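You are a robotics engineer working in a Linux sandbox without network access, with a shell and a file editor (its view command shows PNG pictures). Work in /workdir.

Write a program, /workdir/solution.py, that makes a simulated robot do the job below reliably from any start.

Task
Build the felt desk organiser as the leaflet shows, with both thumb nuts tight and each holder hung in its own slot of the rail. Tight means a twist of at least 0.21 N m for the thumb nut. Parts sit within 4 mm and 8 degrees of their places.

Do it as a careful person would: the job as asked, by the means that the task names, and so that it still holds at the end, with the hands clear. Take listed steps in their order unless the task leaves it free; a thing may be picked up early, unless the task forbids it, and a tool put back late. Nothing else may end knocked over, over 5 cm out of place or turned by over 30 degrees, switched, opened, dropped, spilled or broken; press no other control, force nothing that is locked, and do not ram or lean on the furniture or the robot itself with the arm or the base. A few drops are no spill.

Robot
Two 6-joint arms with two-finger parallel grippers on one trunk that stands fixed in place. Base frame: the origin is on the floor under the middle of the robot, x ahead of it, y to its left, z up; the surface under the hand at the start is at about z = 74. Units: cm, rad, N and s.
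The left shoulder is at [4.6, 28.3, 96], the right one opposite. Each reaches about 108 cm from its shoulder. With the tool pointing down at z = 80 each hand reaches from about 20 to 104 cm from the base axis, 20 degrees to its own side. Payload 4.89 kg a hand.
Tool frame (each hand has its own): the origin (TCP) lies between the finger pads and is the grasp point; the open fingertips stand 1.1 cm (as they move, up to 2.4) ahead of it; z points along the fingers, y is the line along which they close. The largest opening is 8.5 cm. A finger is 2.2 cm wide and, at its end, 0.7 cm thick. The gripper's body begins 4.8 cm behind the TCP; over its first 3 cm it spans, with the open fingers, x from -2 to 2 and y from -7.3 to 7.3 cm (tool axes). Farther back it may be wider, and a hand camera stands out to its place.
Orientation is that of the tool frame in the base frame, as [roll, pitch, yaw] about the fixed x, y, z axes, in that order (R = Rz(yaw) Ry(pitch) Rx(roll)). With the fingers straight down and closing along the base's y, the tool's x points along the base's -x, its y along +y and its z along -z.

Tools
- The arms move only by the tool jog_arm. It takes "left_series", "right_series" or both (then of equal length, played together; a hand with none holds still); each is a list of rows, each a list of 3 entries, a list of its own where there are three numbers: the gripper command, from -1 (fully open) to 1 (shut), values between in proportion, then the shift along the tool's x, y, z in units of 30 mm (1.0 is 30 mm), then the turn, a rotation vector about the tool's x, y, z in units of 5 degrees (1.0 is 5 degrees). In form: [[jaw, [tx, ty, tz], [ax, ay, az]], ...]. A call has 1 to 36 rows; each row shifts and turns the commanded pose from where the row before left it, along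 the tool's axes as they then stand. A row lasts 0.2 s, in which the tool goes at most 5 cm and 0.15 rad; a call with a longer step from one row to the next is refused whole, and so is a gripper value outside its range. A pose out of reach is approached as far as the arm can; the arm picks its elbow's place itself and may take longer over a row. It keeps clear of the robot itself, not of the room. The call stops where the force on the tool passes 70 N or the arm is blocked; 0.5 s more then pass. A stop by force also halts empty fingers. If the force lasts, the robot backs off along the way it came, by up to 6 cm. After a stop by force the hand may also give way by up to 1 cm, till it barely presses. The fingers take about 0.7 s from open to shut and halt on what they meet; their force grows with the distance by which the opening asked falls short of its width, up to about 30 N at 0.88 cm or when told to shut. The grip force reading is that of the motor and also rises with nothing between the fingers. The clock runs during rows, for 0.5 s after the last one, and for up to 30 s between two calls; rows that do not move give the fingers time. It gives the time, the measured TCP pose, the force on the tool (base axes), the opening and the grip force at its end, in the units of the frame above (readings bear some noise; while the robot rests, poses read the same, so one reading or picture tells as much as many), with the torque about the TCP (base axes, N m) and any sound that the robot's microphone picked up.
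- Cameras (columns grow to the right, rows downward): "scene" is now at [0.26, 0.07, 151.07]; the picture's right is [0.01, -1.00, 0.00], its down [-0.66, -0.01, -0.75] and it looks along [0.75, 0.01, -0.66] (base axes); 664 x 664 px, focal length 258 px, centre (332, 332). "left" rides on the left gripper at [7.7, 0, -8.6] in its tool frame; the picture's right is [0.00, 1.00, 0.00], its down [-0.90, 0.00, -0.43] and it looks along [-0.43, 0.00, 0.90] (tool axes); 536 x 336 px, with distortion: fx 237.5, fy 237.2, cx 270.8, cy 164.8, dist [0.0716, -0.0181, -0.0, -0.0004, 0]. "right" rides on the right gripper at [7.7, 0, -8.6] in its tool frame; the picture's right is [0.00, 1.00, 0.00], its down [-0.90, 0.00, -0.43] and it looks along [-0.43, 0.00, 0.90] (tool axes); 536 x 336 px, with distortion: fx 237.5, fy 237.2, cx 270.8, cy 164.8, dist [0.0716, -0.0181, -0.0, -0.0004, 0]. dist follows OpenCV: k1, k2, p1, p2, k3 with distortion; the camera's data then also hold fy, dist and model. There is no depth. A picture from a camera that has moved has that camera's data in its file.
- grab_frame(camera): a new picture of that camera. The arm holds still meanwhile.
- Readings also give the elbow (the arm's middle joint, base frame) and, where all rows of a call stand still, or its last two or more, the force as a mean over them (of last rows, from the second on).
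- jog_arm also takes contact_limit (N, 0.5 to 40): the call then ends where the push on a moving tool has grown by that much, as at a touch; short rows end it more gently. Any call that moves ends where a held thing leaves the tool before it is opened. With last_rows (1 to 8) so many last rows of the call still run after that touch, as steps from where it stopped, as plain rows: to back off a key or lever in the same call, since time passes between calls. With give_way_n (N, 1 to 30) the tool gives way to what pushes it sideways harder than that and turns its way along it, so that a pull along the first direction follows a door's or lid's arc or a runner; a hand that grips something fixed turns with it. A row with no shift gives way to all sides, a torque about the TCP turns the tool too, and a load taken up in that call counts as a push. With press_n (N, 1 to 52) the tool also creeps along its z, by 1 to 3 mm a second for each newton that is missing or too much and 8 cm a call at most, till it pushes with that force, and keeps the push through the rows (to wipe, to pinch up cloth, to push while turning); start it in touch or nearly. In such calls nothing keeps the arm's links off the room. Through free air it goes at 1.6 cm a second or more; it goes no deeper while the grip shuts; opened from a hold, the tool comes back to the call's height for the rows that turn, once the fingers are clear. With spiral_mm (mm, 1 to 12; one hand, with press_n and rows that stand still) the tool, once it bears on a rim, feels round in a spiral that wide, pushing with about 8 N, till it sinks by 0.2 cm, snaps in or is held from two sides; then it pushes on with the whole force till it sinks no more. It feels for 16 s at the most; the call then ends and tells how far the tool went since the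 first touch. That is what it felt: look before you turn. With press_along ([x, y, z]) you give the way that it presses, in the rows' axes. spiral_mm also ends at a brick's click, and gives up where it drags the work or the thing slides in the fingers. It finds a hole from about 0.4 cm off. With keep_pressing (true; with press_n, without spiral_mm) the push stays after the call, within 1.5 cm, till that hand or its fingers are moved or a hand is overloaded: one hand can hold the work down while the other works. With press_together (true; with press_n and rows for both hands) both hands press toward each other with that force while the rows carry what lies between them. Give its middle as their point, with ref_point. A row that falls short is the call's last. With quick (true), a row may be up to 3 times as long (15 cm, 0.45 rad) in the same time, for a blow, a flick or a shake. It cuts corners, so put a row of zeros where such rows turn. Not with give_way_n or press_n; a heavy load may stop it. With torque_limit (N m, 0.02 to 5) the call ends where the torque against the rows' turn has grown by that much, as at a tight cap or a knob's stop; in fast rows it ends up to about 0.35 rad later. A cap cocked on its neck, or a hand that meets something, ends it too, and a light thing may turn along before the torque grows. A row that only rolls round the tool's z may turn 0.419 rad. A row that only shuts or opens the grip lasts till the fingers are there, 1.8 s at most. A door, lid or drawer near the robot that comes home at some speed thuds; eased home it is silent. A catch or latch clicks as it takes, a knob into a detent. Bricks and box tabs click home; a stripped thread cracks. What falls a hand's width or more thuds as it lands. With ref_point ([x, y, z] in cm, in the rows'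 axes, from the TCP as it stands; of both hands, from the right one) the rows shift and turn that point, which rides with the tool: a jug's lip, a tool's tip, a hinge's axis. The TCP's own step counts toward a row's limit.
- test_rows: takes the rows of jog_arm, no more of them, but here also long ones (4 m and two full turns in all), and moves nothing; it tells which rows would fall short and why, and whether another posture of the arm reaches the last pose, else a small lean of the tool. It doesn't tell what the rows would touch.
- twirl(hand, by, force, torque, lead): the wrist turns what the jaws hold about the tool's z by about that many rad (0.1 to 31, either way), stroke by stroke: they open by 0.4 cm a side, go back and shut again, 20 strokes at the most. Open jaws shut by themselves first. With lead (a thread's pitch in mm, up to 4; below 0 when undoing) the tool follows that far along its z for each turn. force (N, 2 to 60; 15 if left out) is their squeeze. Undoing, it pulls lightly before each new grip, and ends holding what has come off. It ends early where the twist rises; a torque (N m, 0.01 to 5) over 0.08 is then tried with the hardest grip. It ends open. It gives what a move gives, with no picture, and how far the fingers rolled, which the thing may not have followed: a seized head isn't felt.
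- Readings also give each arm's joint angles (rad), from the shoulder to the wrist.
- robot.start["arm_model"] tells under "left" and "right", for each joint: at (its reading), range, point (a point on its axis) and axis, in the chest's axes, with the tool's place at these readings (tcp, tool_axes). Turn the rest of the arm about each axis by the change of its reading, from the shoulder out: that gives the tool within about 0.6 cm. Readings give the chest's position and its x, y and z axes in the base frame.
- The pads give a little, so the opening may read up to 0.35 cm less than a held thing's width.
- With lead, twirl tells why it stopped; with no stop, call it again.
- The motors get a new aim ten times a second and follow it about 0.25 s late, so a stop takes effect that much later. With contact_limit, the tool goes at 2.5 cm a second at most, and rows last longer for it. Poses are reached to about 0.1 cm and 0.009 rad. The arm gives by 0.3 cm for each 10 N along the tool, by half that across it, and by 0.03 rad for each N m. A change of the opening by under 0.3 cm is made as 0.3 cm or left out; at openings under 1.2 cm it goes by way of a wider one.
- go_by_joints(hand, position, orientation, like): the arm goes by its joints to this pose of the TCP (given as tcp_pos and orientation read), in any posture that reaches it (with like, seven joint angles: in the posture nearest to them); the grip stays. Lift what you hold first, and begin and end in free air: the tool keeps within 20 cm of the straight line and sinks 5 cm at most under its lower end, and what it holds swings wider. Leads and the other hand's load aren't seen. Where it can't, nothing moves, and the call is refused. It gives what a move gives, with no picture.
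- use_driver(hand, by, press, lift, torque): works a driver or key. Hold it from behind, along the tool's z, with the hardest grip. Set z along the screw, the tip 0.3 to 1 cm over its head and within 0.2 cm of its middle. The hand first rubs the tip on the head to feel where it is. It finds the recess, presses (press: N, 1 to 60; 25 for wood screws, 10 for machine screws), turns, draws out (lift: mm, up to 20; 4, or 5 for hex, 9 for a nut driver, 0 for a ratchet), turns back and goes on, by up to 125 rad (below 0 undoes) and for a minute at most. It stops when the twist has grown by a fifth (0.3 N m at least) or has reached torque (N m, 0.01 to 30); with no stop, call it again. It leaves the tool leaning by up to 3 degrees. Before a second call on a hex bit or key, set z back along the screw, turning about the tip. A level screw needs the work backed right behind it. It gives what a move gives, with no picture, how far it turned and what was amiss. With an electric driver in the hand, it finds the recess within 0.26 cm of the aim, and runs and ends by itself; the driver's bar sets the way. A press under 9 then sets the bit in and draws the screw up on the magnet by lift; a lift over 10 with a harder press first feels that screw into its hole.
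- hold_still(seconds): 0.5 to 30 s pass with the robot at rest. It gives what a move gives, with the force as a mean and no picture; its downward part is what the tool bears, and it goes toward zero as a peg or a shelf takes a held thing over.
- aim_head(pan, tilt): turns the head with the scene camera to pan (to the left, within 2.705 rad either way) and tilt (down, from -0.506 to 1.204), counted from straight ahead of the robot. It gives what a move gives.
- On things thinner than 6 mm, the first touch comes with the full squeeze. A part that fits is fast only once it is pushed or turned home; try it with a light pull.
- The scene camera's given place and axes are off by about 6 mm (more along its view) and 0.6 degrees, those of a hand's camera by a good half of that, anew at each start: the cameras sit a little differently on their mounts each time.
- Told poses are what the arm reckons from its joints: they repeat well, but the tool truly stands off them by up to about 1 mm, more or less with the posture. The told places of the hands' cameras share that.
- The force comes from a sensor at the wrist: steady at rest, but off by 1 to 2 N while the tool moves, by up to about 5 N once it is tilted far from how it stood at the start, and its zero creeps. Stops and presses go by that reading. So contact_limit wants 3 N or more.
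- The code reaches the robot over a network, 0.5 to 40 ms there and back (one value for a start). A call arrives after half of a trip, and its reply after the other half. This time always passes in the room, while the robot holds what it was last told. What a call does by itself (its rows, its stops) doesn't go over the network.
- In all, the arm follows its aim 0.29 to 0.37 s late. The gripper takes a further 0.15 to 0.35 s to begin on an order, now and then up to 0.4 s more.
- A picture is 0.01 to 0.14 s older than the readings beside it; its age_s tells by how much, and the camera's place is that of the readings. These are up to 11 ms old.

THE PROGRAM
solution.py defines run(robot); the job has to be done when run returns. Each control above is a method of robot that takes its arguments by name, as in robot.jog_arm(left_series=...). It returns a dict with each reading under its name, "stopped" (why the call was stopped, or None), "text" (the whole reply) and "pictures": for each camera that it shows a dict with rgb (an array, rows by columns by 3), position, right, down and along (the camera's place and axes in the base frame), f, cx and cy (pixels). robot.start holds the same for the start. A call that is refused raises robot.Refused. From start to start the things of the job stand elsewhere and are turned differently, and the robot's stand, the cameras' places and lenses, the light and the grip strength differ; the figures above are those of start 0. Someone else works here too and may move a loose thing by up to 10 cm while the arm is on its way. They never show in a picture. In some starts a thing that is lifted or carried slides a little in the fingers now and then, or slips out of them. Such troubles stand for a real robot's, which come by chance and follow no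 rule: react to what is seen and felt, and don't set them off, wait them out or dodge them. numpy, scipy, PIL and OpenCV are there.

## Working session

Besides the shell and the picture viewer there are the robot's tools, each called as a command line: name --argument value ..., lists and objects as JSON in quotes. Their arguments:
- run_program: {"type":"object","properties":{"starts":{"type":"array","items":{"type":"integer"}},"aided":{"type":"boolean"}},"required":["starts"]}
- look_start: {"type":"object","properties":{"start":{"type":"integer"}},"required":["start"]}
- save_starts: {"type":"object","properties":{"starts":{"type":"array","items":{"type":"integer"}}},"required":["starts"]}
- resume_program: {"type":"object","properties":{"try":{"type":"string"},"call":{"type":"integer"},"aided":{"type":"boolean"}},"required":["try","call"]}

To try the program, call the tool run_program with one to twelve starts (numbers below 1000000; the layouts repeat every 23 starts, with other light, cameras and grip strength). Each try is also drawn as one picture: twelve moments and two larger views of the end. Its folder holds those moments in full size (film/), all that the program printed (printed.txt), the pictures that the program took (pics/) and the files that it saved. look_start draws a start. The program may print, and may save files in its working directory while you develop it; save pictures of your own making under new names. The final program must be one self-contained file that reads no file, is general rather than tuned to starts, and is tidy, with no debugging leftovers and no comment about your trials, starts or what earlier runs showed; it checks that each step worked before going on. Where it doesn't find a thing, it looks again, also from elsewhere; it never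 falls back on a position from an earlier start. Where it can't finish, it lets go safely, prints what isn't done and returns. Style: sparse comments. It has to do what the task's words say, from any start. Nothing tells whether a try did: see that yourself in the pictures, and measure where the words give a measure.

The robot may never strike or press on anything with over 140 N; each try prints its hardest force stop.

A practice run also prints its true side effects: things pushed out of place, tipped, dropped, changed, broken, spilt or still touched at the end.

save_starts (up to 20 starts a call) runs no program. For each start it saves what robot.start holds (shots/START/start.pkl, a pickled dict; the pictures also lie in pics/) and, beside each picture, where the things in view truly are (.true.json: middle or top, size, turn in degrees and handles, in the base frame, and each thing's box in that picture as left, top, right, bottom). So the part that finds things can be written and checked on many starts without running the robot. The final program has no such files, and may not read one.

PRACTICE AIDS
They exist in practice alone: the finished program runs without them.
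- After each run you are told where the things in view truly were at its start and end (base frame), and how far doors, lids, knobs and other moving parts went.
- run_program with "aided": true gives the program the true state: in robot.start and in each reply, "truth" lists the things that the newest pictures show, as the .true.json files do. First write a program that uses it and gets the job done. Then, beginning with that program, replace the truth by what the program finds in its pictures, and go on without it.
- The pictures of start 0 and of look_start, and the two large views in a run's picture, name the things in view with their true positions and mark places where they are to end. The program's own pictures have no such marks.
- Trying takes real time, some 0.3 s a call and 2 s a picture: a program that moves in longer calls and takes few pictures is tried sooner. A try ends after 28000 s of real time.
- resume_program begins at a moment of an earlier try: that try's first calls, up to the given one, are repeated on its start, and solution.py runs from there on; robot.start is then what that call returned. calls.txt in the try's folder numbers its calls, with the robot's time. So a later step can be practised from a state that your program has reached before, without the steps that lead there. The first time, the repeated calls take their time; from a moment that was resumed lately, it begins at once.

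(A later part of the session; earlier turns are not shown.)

```bash
cd /workdir; cat dev/src/a_geometry.py dev/src/b_parts.py
```

```text
"""Builds the felt desk organiser. Lengths are in cm, poses are 4x4 matrices in the base frame."""
from functools import cached_property, partial
from itertools import islice, product

import cv2
import numpy as np
from numpy.linalg import inv, norm
from scipy.linalg import block_diag
from scipy.spatial import ConvexHull
from scipy.spatial.transform import Rotation

TABLE = 74.0
X, Y, Z = EYE = np.eye(3)
DOWN = np.diag([-1.0, 1.0, -1.0])
RNG = np.random.default_rng(0)


# Geometry

def rot(vector):
    vector = np.asarray(vector, float)
    return Rotation.from_rotvec(vector.reshape(-1, 3)).as_matrix().reshape(vector.shape + (3,))


def about(axis, degrees):
    return rot(np.radians(degrees)[..., None] * axis)


def rotvec(R):
    return Rotation.from_matrix(R[..., :3, :3].reshape(-1, 3, 3)).as_rotvec().reshape(R.shape[:-2] + (3,))


def pose(p=(0, 0, 0), R=EYE):
    p = np.asarray(p, float)
    T = np.zeros(np.broadcast_shapes(p.shape[:-1], R.shape[:-2]) + (4, 4))
    T[..., :3, :3], T[..., :3, 3], T[..., 3, 3] = R, p, 1
    return T


def carry(T, points):
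    return points @ T[..., :3, :3].swapaxes(-1, -2) + T[..., None, :3, 3]


def place(T, point):
    return T[..., :3, :3] @ np.asarray(point, float) + T[..., :3, 3]


def unit(v):
    return v / np.maximum(norm(v, axis=-1, keepdims=True), 1e-9)


def dot(a, b):
    return (a * b).sum(-1)


def nudged(T, step, pivot):
    """T shifted by step[:3] and turned by step[3:] about a point, all in base axes."""
    R = rot(step[..., 3:])
    return pose(pivot + step[..., :3] - (R @ pivot[..., None])[..., 0], R) @ T


def apart(A, B, point=(0, 0, 0)):
    """Distance at a point and angle in degrees between two poses."""
    return norm(place(A, point) - place(B, point), axis=-1), np.degrees(norm(rotvec(inv(A) @ B), axis=-1))


class Solids:
    """Rounded boxes: poses (..., n, 4, 4) and sizes (..., n, 4), three half lengths and a radius."""

    def __init__(self, T, size):
        self.T, self.size = T, size

    @classmethod
    def boxes(cls, rows):
        rows = np.array([list(r) + [0] * (7 - len(r)) for r in rows], float).reshape(-1, 7)
        low, high, radius = rows[:, 0:6:2], rows[:, 1:6:2], rows[:, 6:]
        return cls(pose((low + high) / 2), np.c_[(high - low) / 2 - radius, radius])

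    @classmethod
    def join(cls, groups):
        groups = list(groups)
        batch = np.broadcast_shapes(*(g.T.shape[:-3] for g in groups))
        return cls(np.concatenate([np.broadcast_to(g.T, batch + g.T.shape[-3:]) for g in groups], -3),
                   np.concatenate([np.broadcast_to(g.size, batch + g.size.shape[-2:]) for g in groups], -2))

    def __add__(self, other):
        return Solids.join([self, other])

    def __getitem__(self, which):
        return Solids(self.T[..., which, :, :], self.size[..., which, :])

    def at(self, T):
        return Solids(T[..., None, :, :] @ self.T, self.size)

    def flat(self):
        return Solids(self.T.reshape(-1, 4, 4), np.broadcast_to(self.size, self.T.shape[:-2] + (4,)).reshape(-1, 4))

    def corners(self):
        signs = np.array(list(product((-1, 1), repeat=3)))
        return carry(self.T, signs * (self.size[..., None, :3] + self.size[..., None, 3:]))

    def lowest(self):
        return (self.T[..., 2, 3] - dot(abs(self.T[..., 2, :3]), self.size[..., :3]) - self.size[..., 3]).min(-1)

    def gap(self, fixed, far=3.0):
        """Clearance to fixed solids for each pose of this batch, by separating axes."""
        own = self.flat()
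        turn, half = fixed.T[:, :3, :3], fixed.size[:, :3]
        centre = (own.T[None, :, :3, 3] - fixed.T[:, None, :3, 3]) @ turn
        outside = centre - np.clip(centre, -half[:, None], half[:, None])
        reach = norm(own.size[:, :3], axis=1) + own.size[:, 3] + fixed.size[:, 3:] + far
        j, i = np.nonzero(dot(outside, outside) < reach ** 2)
        sides = own.T[i, :3, :3].swapaxes(1, 2) @ turn[j]
        crossed = np.cross(EYE[None, :, None], sides[:, None]).reshape(-1, 9, 3)
        axes = np.concatenate([np.broadcast_to(EYE, sides.shape), sides, crossed, outside[j, i][:, None]], 1)
        length = norm(axes, axis=2)
        space = (abs(axes @ centre[j, i][..., None]) - abs(axes) @ half[j][..., None]
                 - abs(axes @ sides.swapaxes(1, 2)) @ own.size[i, :3, None])[..., 0]
        space = np.where(length > 1e-4, space / np.maximum(length, 1e-4), -np.inf).max(1)
        result = np.full(len(own.T), float(far))
        np.minimum.at(result, i, space - own.size[i, 3] - fixed.size[j, 3])
        return result.reshape(self.T.shape[:-2]).min(-1)

    def contain(self, points):
        local = (points - self.T[:, None, :3, 3]) @ self.T[:, :3, :3]
        return (abs(local) < self.size[:, None, :3] + self.size[:, None, 3:]).all(2).any(0)

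    def hide(self, points, eye, grow=-0.04):
        """Which points are out of the eye's sight."""
        turn, half = self.T[:, :3, :3], self.size[:, :3] + 0.75 * self.size[:, 3:] + grow
        mid = points.mean(0)
        way = unit(mid - eye)
        along = np.clip((self.T[:, :3, 3] - eye) @ way, 0, norm(mid - eye))
        off = norm(self.T[:, :3, 3] - eye - along[:, None] * way, axis=1)
        near = off < norm(half, axis=1) + norm(points - mid, axis=1).max()
        turn, half, centre = turn[near], half[near][:, None], self.T[near][:, None, :3, 3]
        start = (eye - centre) @ turn
        ray = (points - eye) @ turn
        ray[abs(ray) < 1e-9] = 1e-9
        middle, spread = -start / ray, abs(half / ray)
        a, b = middle - spread, middle + spread
        enter = np.maximum(np.maximum(a[..., 0], a[..., 1]), a[..., 2])
        leave = np.minimum(np.minimum(b[..., 0], b[..., 1]), b[..., 2])
        return ((leave > np.maximum(enter, 0)) & (enter < 1)).any(0)


NOTHING = Solids.boxes([])


def tip_ahead(width):
    return np.sqrt(32.5 - (width / 2 - 0.6) ** 2) - 3.27


def hand_solids(width, spare=0.0):
    """The gripper as it opens from a width by some more, in the tool frame; fingers first, the camera last."""
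    w, t, wide = width / 2, tip_ahead(width), min(width + spare, 8.5) / 2
    sides = [(1.1, wide + 0.8, t - 1.0, t), (1.1, wide + 1.4, t - 3.9, t - 1.0), (2.0, wide + 1.7, -4.8, t - 3.8),
             (1.4, wide + 3.1, -4.8, t - 4.4)]
    rows = [(-x, x, *sorted((s * w, s * y)), low, high) for x, y, low, high in sides for s in (-1, 1)]
    links, body = 4.8 + 0.6 * wide, 6.5 + 0.2 * wide
    return Solids.boxes(rows + [(-1.4, 1.4, -links, links, -5.5, t - 5.8), (-2, 2, -body, body, -9.5, -4.8),
                                (-3.8, 3.8, -3.8, 3.8, -16, -7.6, 2.6), (-5.3, -2.5, -2, 2, -12.8, -9.1),
                                (3, 10.1, -2.4, 2.4, -13.2, -8.5)])


def between(A, B, t):
    t = np.asarray(t, float)[..., None]
    return pose(A[..., :3, 3] * (1 - t) + B[..., :3, 3] * t, A[..., :3, :3] @ rot(rotvec(inv(A) @ B) * t))


def straight(A, B, step=1.0):
    distance, angle = apart(A, B)
    return between(A, B, np.linspace(0, 1, 2 + int(distance / step + angle / 4)))


# Parts. An edge sample is a point, its tangent and, on a cylinder's outline, a signed radius.

ROD, PLATE, RIB, POST_TOP, ROD_TOP = 15.55, 0.8, 1.4, 16.1, 18.0


def line(a, b, radius=0.0):
    a, b = np.array(a, float), np.array(b, float)
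    length = norm(b - a)
    n = int(np.ceil(min(length / 0.3, 3 + length / 0.9)))
    points = a + (np.arange(n)[:, None] + 1) / (n + 1) * (b - a)
    return np.vstack([np.c_[points, np.tile([*unit(b - a), r], (n, 1))] for r in {radius, -radius}])


def ring(x, y, z, radius, n=10):
    a = np.arange(n) * 2 * np.pi / n
    c, s, o = np.cos(a), np.sin(a), np.zeros(n)
    return np.c_[x + radius * c, y + radius * s, o + z, -s, c, o, o]


def rim(x0, x1, y0, y1, z, corner=0.0):
    return np.vstack([line((x0 + corner, y, z), (x1 - corner, y, z)) for y in (y0, y1)]
                     + [line((x, y0 + corner, z), (x, y1 - corner, z)) for x in (x0, x1)])


def block(x0, x1, y0, y1, z0, z1, corner=0.0):
    uprights = [line((x, y, z0), (x, y, z1), corner)
                for x in (x0 + corner, x1 - corner) for y in (y0 + corner, y1 - corner)]
    return np.vstack([rim(x0, x1, y0, y1, z, corner) for z in (z0, z1)] + uprights)


def chain(*points):
    return np.vstack([line(a, b) for a, b in zip(points, points[1:])])


class Shape:
    """A kind of part. A grip is (closing axis, its two faces, where the pads may bear, where to aim them)."""

    def __init__(self, colour, boxes, edges, grips=(), twins=(), middle=None):
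        self.colour, self.grips = colour, grips
        self.solids = Solids.boxes(boxes)
        self.edges = np.vstack(edges)
        self.corners = self.solids.corners().reshape(-1, 3)
        half, centres = self.solids.size[:, :3] + self.solids.size[:, 3:], self.solids.T[:, :3, 3]
        self.weight_at = np.average(centres, 0, half.prod(1))
        box = RNG.choice(len(half), 80, p=half.prod(1) / half.prod(1).sum())
        self.filling = centres[box] + half[box] * RNG.uniform(-1, 1, (80, 3))
        self.middle = (self.corners.min(0) + self.corners.max(0)) / 2 if middle is None else np.array(middle)
        self.radius = norm(self.corners - self.middle, axis=1).max()
        self.twins = self.turned([EYE, *twins])
        self.rests = self.resting_poses()

    @cached_property
    def grasps(self):
        return grasps_of(self)

    def turned(self, rotations):
        R = np.array(rotations)
        return pose(self.middle - R @ self.middle, R)

    def resting_poses(self):
        """The ways it can lie on a level top, the upright one first."""
        hull = ConvexHull(self.corners)
        planes = np.unique(hull.equations.round(3), axis=0)
        rests = []
        for plane in sorted(planes, key=lambda p: p[2]):
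            up = -unit(plane[:3])
            if any((self.twins[:, :3, :3] @ T[2, :3] @ up).max() > 0.999 for T in rests):
                continue
            T = pose(R=Rotation.align_vectors([Z], [up])[0].as_matrix())
            points = carry(T, self.corners)
            T[:3, 3] = -np.r_[place(T, self.middle)[:2], points[:, 2].min()]
            points, weight = carry(T, self.corners), place(T, self.weight_at)
            foot = ConvexHull(points[points[:, 2] < 0.03, :2]).equations
            if -(foot @ np.r_[weight[:2], 1]).max() > 0.06 * weight[2]:
                rests.append(T)
        return np.array(rests)


class Grasps:
    """Ways to hold a shape: tool poses in its frame, with their widths and how poor they are."""

    def __init__(self, groups):
        self.T, self.width, self.poor = map(np.concatenate, zip(*groups))

    def hands(self, which, spare):
        widths, index = np.unique(self.width[which], return_inverse=True)
        hands = [hand_solids(w, spare) for w in widths]
        return Solids(np.array([h.T for h in hands])[index], np.array([h.size for h in hands])[index])


def grasps_of(shape):
    found = []
    pad = np.mgrid[-1:1.01:0.125, -3.4:0:0.125].reshape(2, -1).T
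    for axis, (low, high), patches, aims in shape.grips:
        width, plane = high - low, np.delete(EYE, axis, 0)
        tips, ways, poor = [], [], []
        for aim, angle in product(aims, np.radians(np.arange(0, 360, 15))):
            way = np.array([np.cos(angle), np.sin(angle)])
            ahead = np.sign(way) * (np.arange(2) == abs(way).argmax())
            deepest = ((shape.corners @ plane.T - aim) @ ahead).max() - 0.2 - 1.1 * abs(way).min()
            for depth in np.unique(np.minimum((-0.2, 0.5, 1.2), deepest / abs(way).max())):
                tip = aim + depth * way
                a, b = (tip + pad @ [[-way[1], way[0]], way]).T
                on = np.any([(a > p[0]) & (a < p[1]) & (b > p[2]) & (b < p[3]) for p in patches], 0)
                if on.sum() / 64 > 0.7:
                    lever = norm(np.array([a[on].mean(), b[on].mean()]) - plane @ shape.weight_at)
                    tips.append(tip @ plane + EYE[axis] * (low + high) / 2)
                    ways.append(way @ plane)
                    poor.append(0.35 / np.sqrt(a[on].var() + b[on].var()) + 64 / on.sum() + 0.15 * lever)
        tips, ways, poor = np.array(tips), np.array(ways), np.array(poor)
        for closing in (EYE[axis], -EYE[axis]):
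            R = np.stack([np.cross(closing, ways), closing + 0 * ways, ways], 2)
            T = pose(tips - ways * tip_ahead(width), R)
            ok = hand_solids(width + 0.2).at(T).gap(shape.solids) > 0.05
            turns = shape.twins[:12:2] if shape is NUT else shape.twins[:1]
            found += [(turn @ T[ok], np.full(ok.sum(), width), poor[ok]) for turn in turns]
    return Grasps(found)


HALF_TURNS = [about(axis, 180) for axis in EYE]


def base_shape():
    plate, rib = (-17.25, 17.25, -6.83, 3.15, 0, PLATE), (-14.5, 14.5, -0.43, 0.43, PLATE, RIB)
    rods = [(x - 0.3, x + 0.3, -0.3, 0.3, PLATE - 0.3, ROD_TOP, 0.3) for x in (-ROD, ROD)]
    edges = [block(*plate, 1.0), block(*rib)] + [line((x, 0, PLATE + 0.3), (x, 0, 17), 0.29) for x in (-ROD, ROD)]
    return Shape("dark", [plate, rib] + rods, edges, middle=(0, -1.84, 0.4))


def post_shape():
    h = POST_TOP - PLATE
    edges = [ring(0, 0, h, 0.35), ring(0, 0, 0, 0.55)]
    for z, w in ((0, 0.5), (h, 0.73)):
        corners = [(1, w), (1.8, w), (1.8, 1.1), (-1, 1.1), (-1, -1.1), (1.8, -1.1), (1.8, -w), (1, -w), (1, w)]
        edges.append(chain(*[(x, y, z) for x, y in corners]))
    for s in (-1, 1):
        edges += [line((x, s * 1.1, 0), (x, s * 1.1, h)) for x in (-1, 1.8)]
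        edges += [chain((x, s * 0.5, 0), (x, s * 0.5, h - 0.8), (x, s * 0.73, h)) for x in (1.0, 1.8)]
    heights = (13.5, 11.5, 8.5)
    grips = [(1, (-1.1, 1.1), [(-1, 1.8, 0, h)], [(0.3, z) for z in heights]),
             (0, (-1.0, 1.8), [(-1.1, 1.1, 0, h)], [(0, z) for z in heights])]
    return Shape("metal", [(-1, 1, -1.1, 1.1, 0, h), (1, 1.8, 0.55, 1.1, 0, h), (1, 1.8, -1.1, -0.55, 0, h)],
                 edges, grips)


ALONG = (0, -3, 3, -7, 7)


def panel_shape(colour, h):
    box = (-14.4, 14.4, -0.45, 0.45, 0, h)
    grips = [(1, (-0.45, 0.45), [(-14.4, 14.4, 0, h)], list(product(ALONG, (1.8, h - 1.8)))),
             (2, (0, h), [(-14.4, 14.4, -0.45, 0.45)], list(product(ALONG, [0])))]
    return Shape(colour, [box], [block(*box)], grips, HALF_TURNS)


def bar_shape():
    box = (-16.7, 16.7, -1.1, 1.1, 0, 1)
    holes = [ring(x, 0, z, 0.37) for x in (-ROD, ROD) for z in (-0.001, 1.001)]
    grips = [(1, (-1.1, 1.1), [(-16.7, 16.7, 0, 1)], list(product(ALONG, [0.5]))),
             (2, (0, 1), [(-16.7, 16.7, -1.1, 1.1)], list(product(ALONG, [0])))]
    return Shape("white", [box], [block(*box)] + holes, grips, HALF_TURNS)


SLOTS = {"cable hook": 10.15, "marker pocket": 3.38, "clip dish": -3.38, "pen cup": -10.15}


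def rail_shape():
    edges = [line((-14.4, 0.45, z), (14.4, 0.45, z)) for z in (0, 2.4)]
    edges += [line((-13.4, -1.2, z), (13.4, -1.2, z)) for z in (0, 2.2)]
    for s in (-1, 1):
        corners = [(s * 14.4, 0.45), (s * 14.4, -0.45), (s * 13.4, -0.45), (s * 13.4, -1.2)]
        edges += [chain(*[(x, y, z) for x, y in corners]) for z in (0, 2.4)]
        edges += [line((x, y, 0), (x, y, 2.4)) for x, y in corners]
    edges += [rim(x - 1.34, x + 1.34, -0.92, -0.45, z) for x in SLOTS.values() for z in (0, 2.4)]
    grips = [(1, (-1.2, 0.45), [(-13.4, 13.4, 0, 2.2)], list(product(ALONG, [1.2]))),
             (2, (0, 2.4), [(-14.4, 14.4, -0.45, 0.45)], list(product(ALONG, [0])))]
    return Shape("metal", [(-14.4, 14.4, -0.45, 0.45, 0, 2.4), (-13.4, 13.4, -1.2, -0.45, 0, 2.3)], edges, grips)


def nut_shape():
    edges = [ring(0, 0, 1.6, 1.35, 24), ring(0, 0, 0.5, 1.37, 24), ring(0, 0, 0, 0.8, 12), ring(0, 0, -0.001, 0.38, 8),
             line((0, 0, 0.5), (0, 0, 1.6), 1.38), line((0, 0, 0), (0, 0, 0.5), 0.8)]
    shape = Shape("dark", [(-1.4, 1.4, -1.4, 1.4, 0.5, 1.6, 0.55), (-0.8, 0.8, -0.8, 0.8, 0, 0.8, 0.4)], edges,
                  [(1, (-1.4, 1.4), [(-0.8, 0.8, 0.5, 1.6)], [(0, 0.95)])], about(Z, np.arange(15, 360, 15)))
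    shape.rests = pose([(0, 0, 0), (0, 0, 1.6), (-1.05, 0, 1.38)], about(Y, np.array([0, 180, 90])))
    return shape


def hanger(h):
    """The bridge and the tapered tongue on a holder's back."""
    edges = [line((-1.2, 0.73, h), (1.2, 0.73, h)), line((-0.95, 0.6, h - 1.88), (0.95, 0.6, h - 1.88))]
    for s in (-1, 1):
        edges += [chain((s * 1.2, 0, h), (s * 1.2, 0.73, h), (s * 1.2, 0.73, h - 1.5), (s * 0.95, 0.6, h - 1.88)),
                  line((s * 1.2, 0.45, h - 0.28), (s * 1.2, 0.45, h - 1.5))]
    return [(-1.2, 1.2, 0, 0.73, h - 0.28, h), (-1.2, 1.2, 0.45, 0.73, h - 1.55, h),
            (-0.95, 0.95, 0.55, 0.63, h - 1.85, h)], edges


def holder_shape(colour, d, h):
    boxes, edges = hanger(h)
    boxes += [(-2.05, 2.05, -0.2, 0, 0, h), (-2.05, 2.05, -d, 0.2 - d, 0, h), (-2.2, 2.2, 0.1 - d, -0.1, 0, 0.2),
              (-2.3, -2.1, 0.25 - d, -0.25, 0, h), (2.1, 2.3, 0.25 - d, -0.25, 0, h)]
    outer = block(-2.29, 2.29, -d, 0, 0, h, 0.4)
    edges += [outer[(outer[:, 1] < -0.01) | (outer[:, 2] < h - 0.01) | (abs(outer[:, 0]) > 1.2)],
              rim(-2.1, 2.1, 0.19 - d, -0.19, h, 0.3)]
    aims = [(y, z) for y in (-d / 2, -2.1) for z in (h - 1.5, h / 2, 1.3)]
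    grips = [(0, (-2.3, 2.3), [(0.3 - d, -0.3, 0, h)], aims),
             (1, (-d, 0), [(-2, 2, 0, h - 1.6)], [(x, z) for x in (-1, 0, 1) for z in (0.8, h / 2 - 0.6)]),
             (1, (-d, 0.73), [(-1.2, 1.2, h - 1.5, h)], [(0, h - 1.2)])]
    return Shape(colour, boxes, edges, grips, middle=(0, -d / 2, h / 2))


def hook_shape():
    w, d, t, h = 1.39, 3.33, 0.37, 5.0
    boxes, edges = hanger(h)
    walls = [(-t, 0, 0, h), (-d, 0, 0, 0.55), (-d, t - d, 0, 2.3)]
    profile = [(0, 0), (0, h), (-t, h), (-t, 0.55), (t - d, 0.55), (t - d, 2.3), (-d, 2.3), (-d, 0), (0, 0)]
    edges += [chain(*[(x, y, z) for y, z in profile]) for x in (-w, w)]
    edges += [line((-w, y, z), (w, y, z)) for y, z in profile[2:]]
    grips = [(0, (-w, w), walls, [(-2.4, 0.7), (-1.7, 1.0), (-0.9, 0.8), (-0.2, 2.5)]),
             (1, (-d, 0), [(-w, w, 0, 2.3)], [(0, 1.2)])]
    return Shape("red", boxes + [(-w, w, *wall) for wall in walls], edges, grips, middle=(0, -d / 2, h / 2))


def fixture_shape(boxes, colour="wood"):
    return Shape(colour, boxes, [block(*box) for box in boxes])


POST, NUT = post_shape(), nut_shape()
SHAPES = {"base": base_shape(), "wide panel": panel_shape("blue", 7.2), "narrow panel": panel_shape("teal", 5.0),
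          "top bar": bar_shape(), "rail": rail_shape(), "first post": POST, "second post": POST,
          "pen cup": holder_shape("orange", 4.15, 7.5), "clip dish": holder_shape("yellow", 3.95, 3.2),
          "marker pocket": holder_shape("green", 2.78, 5.5), "cable hook": hook_shape(),
          "first nut": NUT, "second nut": NUT}
LEAFLET = fixture_shape([(-21.5, 21.5, -0.3, 9, 0, 30)], "white")
PEG_HOLDER = fixture_shape([(-5.5, 5.5, -3, 3, 0, 1.8)] + [(x - .3, x + .3, -.3, .3, 1.8, 4.1) for x in (-3.25, 3.25)])
SLOTTED_HOLDER = fixture_shape([(x - 1.5, x + 1.5, -6.4, 6.2, 0, 2.2) for x in (-6, 6)])


class Thing:
    """A part or fixture with its believed pose. Parts that are mounted on it move with it."""

    def __init__(self, name, shape, T=None):
        self.name, self.shape, self.T, self.lost = name, shape, T, T is None
        self.mounted, self.shots = [], []

    def move(self, T):
        for part in self.mounted:
            part.T = T @ inv(self.T) @ part.T
        self.T = T

    def copy_at(self, T):
        twin = Thing(self.name, self.shape, self.T)
        twin.mounted = [part.copy_at(part.T) for part in self.mounted]
        twin.move(T)
        return twin

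    def solids(self):
        return Solids.join(t.shape.solids.at(t.T) for t in [self] + self.mounted)

    def edges(self):
        return np.vstack([np.c_[carry(t.T, t.shape.edges[:, :3]), t.shape.edges[:, 3:6] @ t.T[:3, :3].T,
                                t.shape.edges[:, 6]] for t in [self] + self.mounted])

    def centre(self):
        return place(self.T, self.shape.middle)

    def lowest(self):
        return self.shape.solids.at(self.T).lowest()


def solids_of(things):
    return Solids.join([NOTHING] + [t.solids() for t in things])
```

```bash
cd /workdir; cat dev/src/c_vision.py
```

```text
# Seeing

HUES = {"red": (2, 14), "orange": (-50, 15), "yellow": (-87, 11), "green": (-147, 14), "teal": (174, 6),
        "blue": (155, 7)}
GREYS = {"dark": (0.0, -0.25), "white": (0.1, 0.35), "metal": (-0.4, -0.1)}
CELL, CORNER, CELLS = 0.5, np.array([54.0, -72.0, TABLE + 0.1]), np.array([132, 268, 40])
RESTING = np.array([1.0, 1.0, 0.001, 1e-4, 1e-4, 0.2])
FREE = np.array([1.0, 1.0, 1.0, 0.2, 0.2, 0.2])
SHAKE = np.array([0.06, 0.06, 0.06, 0.0015, 0.0015, 0.0015])
SURE = 0.55
MOUNT = np.array([0.3, 0.3, 0.4, 0.007, 0.007, 0.007])


def ramp(value, zero, one):
    return np.clip((value - zero) / (one - zero), 0, 1)


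def sample(image, u, v, how=cv2.INTER_LINEAR):
    return cv2.remap(image, np.float32(u), np.float32(v), how)


class Camera:
    """What has been learnt about a hand camera: its error of mounting and the colour it gives the table."""

    def __init__(self):
        self.error = np.zeros(6)
        self.wood = np.array([110.0, 95.0, 80.0])


class Shot:
    def __init__(self, picture, camera, arms):
        u, _, vt = np.linalg.svd(np.array([picture[k] for k in ("right", "down", "along")], float).T)
        self.told = pose(picture["position"], u @ vt)
        self.camera, self.arms, self.shake = camera, arms, np.zeros(6)
        self.image = np.float32(picture["rgb"])
        self.focal = np.float32([picture["f"], picture.get("fy", picture["f"])])
        self.centre = np.float32([picture["cx"], picture["cy"]])
        self.lens = [float(k) for k in picture.get("dist", [0] * 5)]
        self.size = np.array(self.image.shape[1::-1])
        self.cache = {}
        self.settle()
        table = np.c_[np.mgrid[64:102:1.5, -56:30:1.5].reshape(2, -1).T, np.full(26 * 58, TABLE)]
        uv, ok = self.project(table)
        ok &= ~arms.hide(table, self.eye)
        seen = self.image[uv[ok, 1].astype(int), uv[ok, 0].astype(int)] + 4
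        tone = np.log(seen[:, 0] / seen[:, 2])
        seen = seen[abs(tone - np.log(camera.wood[0] / camera.wood[2])) < 0.22]
        if len(seen) > 60:
            light = np.percentile(seen[:, 1], 55)
            camera.wood = light * np.median(seen / seen[:, 1:2], 0)
        self.wood = camera.wood

    def settle(self):
        error = self.camera.error + self.shake
        T = self.told @ pose(error[:3], rot(error[3:]))
        self.R, self.eye = T[:3, :3], T[:3, 3]

    def project(self, points, border=2):
        c = (points - self.eye.astype(points.dtype)) @ self.R.astype(points.dtype)
        depth = np.maximum(c[..., 2], 0.5)
        x, y = c[..., 0] / depth, c[..., 1] / depth
        r = np.minimum(x * x + y * y, 2.5)
        k1, k2, p1, p2, k3 = self.lens
        g = 1 + r * (k1 + r * (k2 + r * k3))
        u = (x * g + 2 * p1 * x * y + p2 * (r + 2 * x * x)) * self.focal[0] + self.centre[0]
        v = (y * g + p1 * (r + 2 * y * y) + 2 * p2 * x * y) * self.focal[1] + self.centre[1]
        ok = (depth > 3) & (u > border) & (v > border) & (u < self.size[0] - border) & (v < self.size[1] - border)
        return np.stack([u, v], -1), ok

    def tint(self, colour):
        """For each pixel, how well it goes with a colour."""
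        if colour not in self.cache:
            level = np.log((cv2.GaussianBlur(self.image, (0, 0), 0.7) + 4) / np.float32(self.wood))
            a, b, light = level[..., 0] - level[..., 1], level[..., 2] - level[..., 1], level.mean(2)
            if colour in HUES:
                hue, width = HUES[colour]
                off = abs((np.degrees(np.arctan2(b, a)) - hue + 180) % 360 - 180)
                fit = ramp(off, width + 6, width) * ramp(np.hypot(a, b), 0.28, 0.48)
            elif colour in GREYS:
                fit = ramp(np.hypot(a + 0.15, b - 0.18), 0.16, 0.09) * ramp(light, *GREYS[colour])
            else:
                fit = ramp(np.hypot(a, b), 0.13, 0.07)
            self.cache[colour] = np.float32(fit)
        return self.cache[colour]

    def rays(self):
        uv = np.mgrid[1.5:self.size[1]:4, 1.5:self.size[0]:4][::-1].transpose(1, 2, 0)
        flat = (uv - self.centre) / self.focal
        flat /= 1 + self.lens[0] * 0.7 * dot(flat, flat)[..., None]
        return unit(np.dstack([flat, np.ones(flat.shape[:2])])) @ self.R.T

    def unblocked(self):
        """For each pixel, whether it looks past the robot's arms."""
        if "unblocked" not in self.cache:
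            rays = self.rays()
            clear = ~self.arms.hide(self.eye + 45 * rays.reshape(-1, 3), self.eye, 0.05)
            self.cache["unblocked"] = cv2.resize(np.float32(clear).reshape(rays.shape[:2]), tuple(self.size))
        return self.cache["unblocked"]

    def unexplained(self, table, known):
        """For each pixel, whether it looks at the table's top rather than past it or at a known solid."""
        rays = self.rays()
        cell = (self.eye + rays * (TABLE - self.eye[2]) / np.minimum(rays[..., 2:], -0.01) - CORNER) / CELL
        mask = cv2.resize(sample(np.float32(table), cell[..., 1], cell[..., 0]), tuple(self.size))
        for uv in self.project(known.corners())[0]:
            cv2.fillConvexPoly(mask, cv2.convexHull(np.int32(uv.round().clip(-9999, 9999))), 0.0)
        return mask


class Sighting:
    """A thing's edge samples that a shot can see, and the picture's edges within a span of pixels across each."""

    def __init__(self, shot, edges, colour, own, others, span):
        tangent = edges[:, 3:6]
        across = np.cross(tangent, unit(edges[:, :3] - shot.eye))
        points = edges[:, :3] + edges[:, 6:] * unit(across)
        uv, ok = shot.project(points, 6)
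        ok &= dot(across, across) > 0.08
        for solids, grow in ((own, -0.04), (others, 0.08), (shot.arms, 0.08)):
            if ok.any():
                ok[ok] = ~solids.hide(points[ok], shot.eye, grow)
        self.shot, self.points, self.uv = shot, points[ok], uv[ok]
        if len(self.points) >= 4:
            slope = (shot.project(self.points[:, None] + 0.01 * EYE)[0] - self.uv[:, None]) / 0.01
            self.along = unit((tangent[ok][:, None] @ slope)[:, 0])
            self.normal = self.along[:, ::-1] * (-1, 1)
            self.slope = (slope @ self.normal[..., None])[..., 0]
            self.scan(colour, span)

    def scan(self, colour, span):
        steps = np.arange(-span - 1, span + 1.01, 0.5)
        at = self.uv[:, None] + steps[:, None] * self.normal[:, None]
        profile = sum(sample(self.shot.image, *(at + k * self.along[:, None]).transpose(2, 0, 1), cv2.INTER_CUBIC)
                      for k in (-1.4, 0, 1.4)) / 3
        change = profile[:, 2:] - profile[:, :-2]
        change = np.sqrt(dot(change, change) * 100 / (profile[:, 1:-1].mean(2).clip(0) + 15))
        a, b, c, steps = change[:, :-2], change[:, 1:-1], change[:, 2:], steps[2:-2]
        power = b
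        if colour in HUES:
            sides = (at[:, 2:-2] + k * self.normal[:, None] for k in (-2, 2))
            near, far = (sample(self.shot.tint(colour), *side.transpose(2, 0, 1)) for side in sides)
            power = b * (0.2 + 0.6 * np.maximum(near, far) + 1.2 * abs(near - far))
        self.peaks = np.where((b >= a) & (b > c) & (power > 4), power, 0)
        best = np.arange(len(b)), (np.sqrt(self.peaks) * np.exp(-0.5 * (steps / (0.6 * span)) ** 2)).argmax(1)
        self.strength = self.peaks[best]
        shift = 0.25 * (a - c)[best] / np.minimum((a - 2 * b + c)[best], -1e-6)
        self.offset = np.where(self.strength > 0, steps[best[1]] + shift, 0)

    def marks(self):
        return np.exp(-(self.offset / 0.9) ** 2) * ramp(self.strength, 3, 11)

    def trust(self):
        """Weights for the samples: errors along one edge go together, and edges side by side get mixed up."""
        across, along = (abs(self.uv @ way.T - dot(self.uv, way)).T for way in (self.normal, self.along))
        parallel = abs(self.normal @ self.normal.T) > 0.98
        mixed = parallel & (along < 6) & (across > 0.35) & (across < 2.6)
        fellows = (parallel & (across < 0.35 + 0.01 * along)).sum(1)
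        return np.where(mixed.any(1), 0.5, 1.0) * 8 / (fellows + 9)

    def motion(self, pivot):
        """How many pixels each sample goes across its edge for a shift, and for a turn about a pivot."""
        return np.c_[self.slope, np.cross(self.points - pivot, self.slope)]


def sightings(thing, shots, others, span):
    edges, own = thing.edges(), thing.solids()
    found = (Sighting(shot, edges, thing.shape.colour, own, others, span) for shot in shots)
    return [sighting for sighting in found if len(sighting.points) >= 4]


def adjust(things, doubts, shots, others, spans, shake=False, calibrate=False, careful=False):
    """Fits the poses of things to the edges in the shots, and if asked the cameras' poses with them."""
    cameras = list({id(s.camera): s.camera for s in shots}.values()) if calibrate else []
    shaken = shots if shake else []
    doubts = list(doubts) + [SHAKE] * len(shaken) + [MOUNT] * len(cameras)
    stiff = block_diag(*(np.diag(d ** -2.0) if d.ndim == 1 else inv(d) for d in doubts))
    moved = np.zeros((len(things), 6))
    for span in spans:
        rows, offsets, weights = [np.zeros((0, len(stiff)))], [[]], [[]]
        for i, thing in enumerate(things):
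            for seen in sightings(thing, shots, others + solids_of(things[:i] + things[i + 1:]), span):
                row = np.zeros((len(seen.points), len(stiff) // 6, 6))
                row[:, i] = seen.motion(thing.centre())
                view = -seen.motion(seen.shot.eye) @ block_diag(seen.shot.R, seen.shot.R)
                if shake:
                    row[:, len(things) + shots.index(seen.shot)] = view
                if calibrate:
                    row[:, len(things) + len(shaken) + cameras.index(seen.shot.camera)] = view
                rows.append(row.reshape(len(row), -1))
                offsets.append(seen.offset)
                weights.append(np.minimum(seen.strength / 25, 1) * (0.25 * seen.trust() if careful else 1))
        J, offset, weight = np.vstack(rows), np.concatenate(offsets), np.concatenate(weights)
        so_far = np.concatenate([moved.ravel()] + [s.shake for s in shaken] + [c.error for c in cameras])
        step = np.zeros(len(stiff))
        for loose in (0.6, 0.3, 0.25, 0.25):
            w = weight / (1 + ((offset - J @ step) / (loose * span)) ** 2)
            step = np.linalg.solve(J.T @ (J * w[:, None]) + stiff, J.T @ (w * offset) - stiff @ so_far)
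        steps = iter(step.reshape(-1, 6))
        moved += step[:moved.size].reshape(-1, 6)
        for thing in things:
            thing.move(nudged(thing.T, next(steps), thing.centre()))
        for shot in shaken:
            shot.shake = shot.shake + next(steps)
        for camera in cameras:
            camera.error = camera.error + next(steps)
        for shot in shaken or shots * calibrate:
            shot.settle()


def support(thing, shots, others):
    """The share of the visible edge samples that the shots bear out, and how many are visible."""
    marks = np.concatenate([[]] + [seen.marks() for seen in sightings(thing, shots, others, 1.5)])
    return marks.sum() / (len(marks) + 5), len(marks)


def evidence(thing, shots, others):
    """How much the shots speak for a pose, edge by edge, and the share of its edges that they bear out."""
    found = [(seen.marks(), seen.trust()) for seen in sightings(thing, shots, others, 1.5)]
    marks, weights = np.hstack([np.zeros((2, 0))] + found)
    return weights @ (marks - 0.3), weights @ marks / (weights.sum() + 2)


def surprise(steps):
    return 2 * np.log1p(2 * dot(steps, steps))


def candidates(thing, spread, shots, others, count=4, span=36):
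    """Steps from the believed pose, in units of the spread, that lay many samples on edges."""
    found = sightings(thing, shots, others, span)
    if not found:
        return []
    J = np.vstack([seen.motion(thing.centre()) for seen in found]) @ spread
    weights = np.concatenate([seen.trust() for seen in found])
    marks = np.float32(ramp(np.vstack([seen.peaks for seen in found]), 3, 11))
    steps = RNG.standard_t(3, (2000, 6)) * (RNG.random((2000, 6)) < 0.6) * 1.5
    for blur, size in ((5, 0.6), (3.5, 0.4), (2.5, 0.2), (1.6, 0.1), (1.3, 0)):
        spreadout = np.minimum(cv2.GaussianBlur(marks, (31, 1), blur) * 2.5 * blur, 1)
        spreadout -= 0.5 * cv2.blur(spreadout, (41, 1))
        index = np.clip(2 * (steps @ J.T + span) + 0.5, 0, 4 * span).astype(int)
        value = spreadout[np.arange(len(J)), index] @ weights - surprise(steps)
        steps = steps[np.argsort(0.6 * ranks(steps.round() @ 9.0 ** np.arange(6), value) - value)[:100]]
        if size:
            kicks = RNG.standard_t(3, (900, 6)) * (RNG.random((900, 6)) < 0.4) * size
            steps = np.vstack([steps, np.tile(steps, (9, 1)) + kicks])
    chosen = []
    for step in steps:
        if all(abs(J @ (step - other)).max() > 3 for other in chosen):
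            chosen.append(step)
    return chosen[:count]


def track(thing, spread, shots, others):
    """The likeliest pose near the believed one, and its support. A column of spread is a likely error."""
    options = []
    for start in [np.zeros(6)] + candidates(thing, spread, shots, others):
        trial = thing.copy_at(nudged(thing.T, spread @ start, thing.centre()))
        spans = (3, 2, 2) if start.any() else (5, 3, 2, 2)
        adjust([trial], [spread @ spread.T], shots, others, spans, careful=True)
        step = np.linalg.solve(spread, np.r_[trial.centre() - thing.centre(), rotvec(trial.T @ inv(thing.T))])
        weight, share = evidence(trial, shots, others)
        options.append((weight - surprise(step), share, trial.T))
    return max(options, key=lambda option: option[0])[1:]


def skin(shape, R, count=90):
    """Points that show the shape's colour when it is turned by R, and points just beside it that do not."""
    rng, solids = np.random.default_rng(1), shape.solids
    half = solids.size[:, :3] + 0.75 * solids.size[:, 3:]
    faces = half.prod(1)[:, None] / half
    area = (faces * (1 if shape.colour in HUES else abs(R[2]) + 1e-4)).ravel()
    box, axis = np.divmod(rng.choice(len(area), 12 * count, p=area / area.sum()), 3)
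    spot = rng.uniform(-1, 1, (len(box), 3))
    spot[np.arange(len(box)), axis] = rng.choice((-1, 1), len(box)) if shape.colour in HUES else np.sign(R[2, axis])
    points = solids.T[box, :3, 3] + spot * np.maximum(half[box] - 0.1, 0)
    beside = points + np.c_[unit(rng.normal(size=(len(box), 2))) * 1.3, np.zeros(len(box))] @ R
    level, level_beside = points @ R[:2].T, beside @ R[:2].T
    clear = norm(level_beside[:, None] - level[:400], axis=2).min(1) > 0.8
    return points[:count], np.resize(beside[clear], (count // 2, 3))


def colour_match(thing, shots, others):
    points = carry(thing.T, skin(thing.shape, thing.T[:3, :3])[0])
    marks = [[]]
    for shot in shots:
        uv, ok = shot.project(points)
        ok &= ~(others + shot.arms).hide(points, shot.eye, 0.1)
        marks.append(shot.tint(thing.shape.colour)[uv[ok, 1].round().astype(int), uv[ok, 0].round().astype(int)])
    marks = np.concatenate(marks)
    return marks.sum() / (len(marks) + 1)


def colour_covered(thing, shots):
    """How much of the colour around the thing lies within its outline."""
    inside, total = 0.0, 1.0
    for shot in shots:
        uv, ok = shot.project(thing.solids().corners())
        if ok.any():
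            low = np.maximum(uv.min((0, 1)) - 7, 0).astype(int)
            high = np.minimum(uv.max((0, 1)) + 8, shot.size).astype(int)
            tint = shot.tint(thing.shape.colour)[low[1]:high[1], low[0]:high[0]] > 0.7
            outline = np.zeros(tint.shape, np.uint8)
            for corners in np.int32(((uv - low) * 16).clip(-99999, 99999)):
                cv2.fillConvexPoly(outline, cv2.convexHull(corners), 1, shift=4)
            inside, total = inside + (tint * outline).sum(), total + tint.sum()
    return inside / total


class Space:
    """A grid over the table that tells how far the shots agree on a colour at each place."""

    def __init__(self, shots, table=None):
        self.shots = shots
        self.points = np.float32(np.indices(CELLS).reshape(3, -1).T * CELL + CORNER)
        self.maps = [shot.project(self.points)[0].reshape(CELLS[0], -1, 2) for shot in shots]
        self.seen = self.gather(shot.unblocked() for shot in shots) + 0.4
        self.table = self.table_top() if table is None else table

    def gather(self, images):
        return sum(cv2.remap(image, uv, None, cv2.INTER_LINEAR) for image, uv in zip(images, self.maps)).ravel()

    def ground(self, colour):
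        return (self.gather(s.tint(colour) * s.unblocked() for s in self.shots) / self.seen).reshape(CELLS)[..., 0]

    def table_top(self):
        wood = cv2.morphologyEx(np.uint8(self.ground("wood") > 0.6), cv2.MORPH_OPEN, np.ones((3, 3)))
        _, labels, stats, _ = cv2.connectedComponentsWithStats(wood)
        wood = np.uint8(labels == 1 + stats[1:, cv2.CC_STAT_AREA].argmax())
        box = cv2.boxPoints(cv2.minAreaRect(cv2.findNonZero(wood)))
        return cv2.fillConvexPoly(0 * wood, np.int32(box.round()), 1)

    def leaflets(self):
        """The poses of the leaflets, each from the long line where its foot meets the table."""
        white, found = cv2.morphologyEx(self.ground("metal"), cv2.MORPH_CLOSE, np.ones((3, 3))), []
        x, y = np.mgrid[-50:51, -50:51] * CELL
        yaws, responses = np.radians(np.arange(-36, 37, 2)), []
        for yaw in yaws:
            behind, along = x * np.cos(yaw) + y * np.sin(yaw), abs(y * np.cos(yaw) - x * np.sin(yaw))
            kernel = 2.0 * ((behind > 0) & (behind < 4) & (along < 21)) - ((abs(behind) < 4) & (along < 24))
            responses.append(cv2.filter2D(white, -1, np.float32(kernel), borderType=cv2.BORDER_REPLICATE))
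        responses = np.array(responses) * self.table * (CORNER[0] + CELL * np.arange(CELLS[0]) > 90)[:, None]
        while responses.max() > 220:
            turn, *cell = np.unravel_index(responses.argmax(), responses.shape)
            foot = np.r_[CORNER[:2] + CELL * np.array(cell), TABLE]
            found.append(pose(foot, rot((yaws[turn] - np.pi / 2) * Z) @ about(X, -27)))
            responses[..., max(0, cell[1] - 76):cell[1] + 76] = 0
        return found

    def agreement(self, colour, things):
        alike = solids_of(t for t in things if t.shape is LEAFLET or colour in GREYS and t.shape.colour in GREYS)
        share = self.gather(s.tint(colour) * s.unblocked() * (0.5 + 0.5 * s.unexplained(self.table, alike))
                            for s in self.shots) / self.seen
        cells = np.flatnonzero(share > 0.2)
        share[cells[solids_of(things).contain(self.points[cells])]] = 0.2
        return (share.reshape(CELLS) ** 2 * self.table[..., None]).ravel()

    def propose(self, shape, things, count, leaning=False):
        """Likely poses of a shape, found by letting many guesses climb the colour's agreement."""
        share = self.agreement(shape.colour, things)
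        if share.max() < 0.1:
            return []
        cells = np.flatnonzero(share > 0.3 * share.max())
        crowd = cv2.blur(np.float32(share.reshape(CELLS) ** 2).sum(2), (15, 15)).ravel()
        chance = share[cells] ** 2 / np.sqrt(crowd[cells // CELLS[2]] + 0.02)
        rests = shape.rests
        if leaning:
            rests = pose(R=Rotation.random(60, random_state=RNG).as_matrix())
            rests[:30, :3, :3] = rot(RNG.normal(size=(30, 3)) * 0.25) @ RNG.choice(shape.rests, 30)[:, :3, :3]
        skins = np.float32([np.vstack(skin(shape, T[:3, :3], 60)) for T in rests])
        weights = np.r_[np.full(60, 1 / 60), np.full(30, -0.8 / 30)]
        strides = np.array([CELLS[1] * CELLS[2], CELLS[2], 1])

        def score(T, kind):
            index = ((carry(np.float32(T), skins[kind]) - np.float32(CORNER)) / CELL + 0.5).astype(int)
            return share[np.clip(index, 0, CELLS - 1) @ strides] @ weights

        def grounded(T, raised):
            low = shape.solids.at(T).lowest() - TABLE
            T[:, 2, 3] += np.clip(low, 0, np.where(raised, 19 if leaning else 2.2, 0)) - low
            return T

        n = 12000
        kind, raised = RNG.integers(len(rests), size=n), RNG.random(n) < (0.7 if leaning else 0.35)
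        T = pose(R=about(Z, RNG.uniform(0, 360, n))) @ rests[kind]
        anchor = carry(T, skins[kind, RNG.integers(60, size=n)][:, None])[:, 0]
        T[:, :3, 3] += self.points[RNG.choice(cells, n, p=chance / chance.sum())] - anchor
        T = grounded(T, raised)
        value = score(T, kind)
        swing = np.array([1, 1, 0.6, leaning / shape.radius, leaning / shape.radius, 1 / shape.radius])
        for keep, rounds, size in ((900, 14, 1.2), (300, 20, 0.7), (160, 30, 0.3)):
            region = place(T, shape.middle)[:, :2] // 12 @ (1, 50)
            crowding = ranks(2 * kind + raised, value) + 2 * ranks(region, value)
            chosen = np.argsort(crowding * 0.4 / keep - value)[:keep]
            T, kind, raised, value = T[chosen], kind[chosen], raised[chosen], value[chosen]
            for _ in range(rounds):
                step = RNG.normal(size=(keep, 6)) * swing * size * (RNG.random((keep, 6)) < 0.6)
                step[:, :2] += T[:, :2, 0] * RNG.normal(size=(keep, 1)) * size * shape.radius / 12
                trial = grounded(nudged(T, step, place(T, shape.middle)), raised)
                trial_value = score(trial, kind)
                better = trial_value > value
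                T[better], value[better] = trial[better], trial_value[better]
        found, values = [], []
        for i in np.argsort(-value):
            if value[i] > 0.3 * value.max() and is_new(shape, T[i], found, 1.0, 25):
                values.append(value[i] - 0.04 * sum(apart(T[i], U, shape.middle)[0] < 6 for U in found))
                found.append(T[i])
        return [found[i] for i in np.argsort(values)[::-1][:count]]


def ranks(groups, value):
    """Each value's place within its group, from the top."""
    order = np.lexsort((-value, groups))
    rank = np.empty(len(order))
    rank[order] = np.arange(len(order)) - np.searchsorted(groups[order], groups[order])
    return rank


def is_new(shape, T, known, distance, angle):
    if not known:
        return True
    off, turn = apart((T @ shape.twins)[:, None], np.array(known), shape.middle)
    return not ((off < distance) & (turn < angle)).any()


def levelled(shape, T):
    """The nearest pose in which the shape lies level, and how many degrees that is away."""
    ups = (shape.twins[:, None, :3, :3] @ shape.rests[:, 2, :3, None]).reshape(-1, 3)
    up = T[:3, :3] @ ups[np.argmax(ups @ T[2, :3])]
    angle = np.arccos(min(up[2], 1))
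    return nudged(T, np.r_[0, 0, 0, unit(np.cross(up, Z)) * angle], place(T, shape.middle)), np.degrees(angle)


def at_height(shape, T, height):
    return pose((TABLE + height - shape.solids.at(T).lowest()) * Z) @ T


def doubt_of(thing):
    """How freely a fit may move the thing: if it lies level it stays level, and on the table it stays there."""
    T, angle = levelled(thing.shape, thing.T)
    if angle > 0.7:
        return FREE
    raised = thing.lowest() > TABLE + 0.25
    thing.move(T if raised else at_height(thing.shape, T, 0))
    return RESTING + [0, 0, 0.5 * raised, 0, 0, 0]


def merit(thing, shots, others):
    if others.contain(carry(thing.T, thing.shape.filling)).mean() > 0.3 or thing.lowest() < TABLE - 0.5:
        return 0.0
    share, count = support(thing, shots, others)
    value = share * count / (count + 15) * (0.4 + 0.6 * ramp(colour_match(thing, shots, others), 0.1, 0.7))
    if thing.shape.colour in HUES:
        value *= 0.5 + 0.5 * colour_covered(thing, shots) ** 4
    return value


def best_shots(thing, shots, count=6):
    """The shots that show most of the thing from nearest."""
    points = carry(thing.T, thing.shape.edges[::8, :3])

    def worth(shot):
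        uv, ok = shot.project(points)
        return shot.unblocked()[uv[ok, 1].astype(int), uv[ok, 0].astype(int)].sum() / norm(shot.eye - thing.centre())

    return shots if len(shots) <= count else sorted(shots, key=worth)[-count:]


def best_fit(shape, guesses, shots, others, doubt=None, spans=(5, 3, 2)):
    """Each guess fitted to the edges, as (merit, pose) with the best first."""
    results = []
    for T in guesses:
        trial = Thing("", shape, T)
        useful = best_shots(trial, shots)
        adjust([trial], [doubt_of(trial) if doubt is None else doubt], useful, others, spans)
        results.append((merit(trial, useful, others), trial.T))
    return sorted(results, key=lambda r: -r[0])


def lookalikes(shape, T):
    """The poses that fill nearly the same space as T."""
    extent = np.ptp(shape.corners, axis=0)
    turns = [R for R in Rotation.create_group("O").as_matrix().round()
             if abs(abs(R) @ extent - extent).max() < 1.45]
    found = [T]
    for other in T @ shape.turned(turns):
        if is_new(shape, other, found, 9, 20):
            found.append(other)
    return found + [T @ pose(X * d) for d in (-1.4, -0.7, 0.7, 1.4) if shape.radius > 12]


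def jiggled(shape, T, size, leaning=False):
    swing = np.array([1, 1, leaning, leaning / shape.radius, leaning / shape.radius, 1 / max(shape.radius, 3)])
    return nudged(T, RNG.normal(size=6) * swing * size, place(T, shape.middle))


def polish(shape, guesses, shots, others, leaning=False):
    """The best of the guesses and of its lookalikes, with its merit."""
    doubt = FREE if leaning else None
    results = best_fit(shape, guesses, shots, others, doubt)
    for attempt in range(4):
        best = results[0][1]
        guesses = lookalikes(shape, best)
        if not leaning:
            height = shape.solids.at(best).lowest() - TABLE
            level = [T for T, angle in (levelled(shape, T) for T in guesses) if angle < 30]
            guesses = [at_height(shape, T, h) for T in level for h in ((0, height) if height > 0.25 else (0,))]
            guesses += [pose(d * Z) @ best for d in (-0.5, 0.5, 1) if height + d > 0.3]
        if attempt:
            guesses = [jiggled(shape, T, 0.3, leaning) for T in guesses * (1 + 8 // len(guesses))]
        results = sorted(results + best_fit(shape, guesses, shots, others, doubt), key=lambda r: -r[0])
        if results[0][0] > SURE and not is_new(shape, results[0][1], [best], 0.25, 5):
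            break
    on_table = [r for r in results if shape.solids.at(r[1]).lowest() < TABLE + 0.25 and r[0] > 0.95 * results[0][0]]
    return (on_table or results)[0]


def search(shape, space, things, leaning=False):
    """The best pose for a shape anywhere in the space, among other things, with its merit."""
    guesses = space.propose(shape, things, 14, leaning)
    return polish(shape, guesses, space.shots, solids_of(things), leaning) if guesses else (0.0, None)
```

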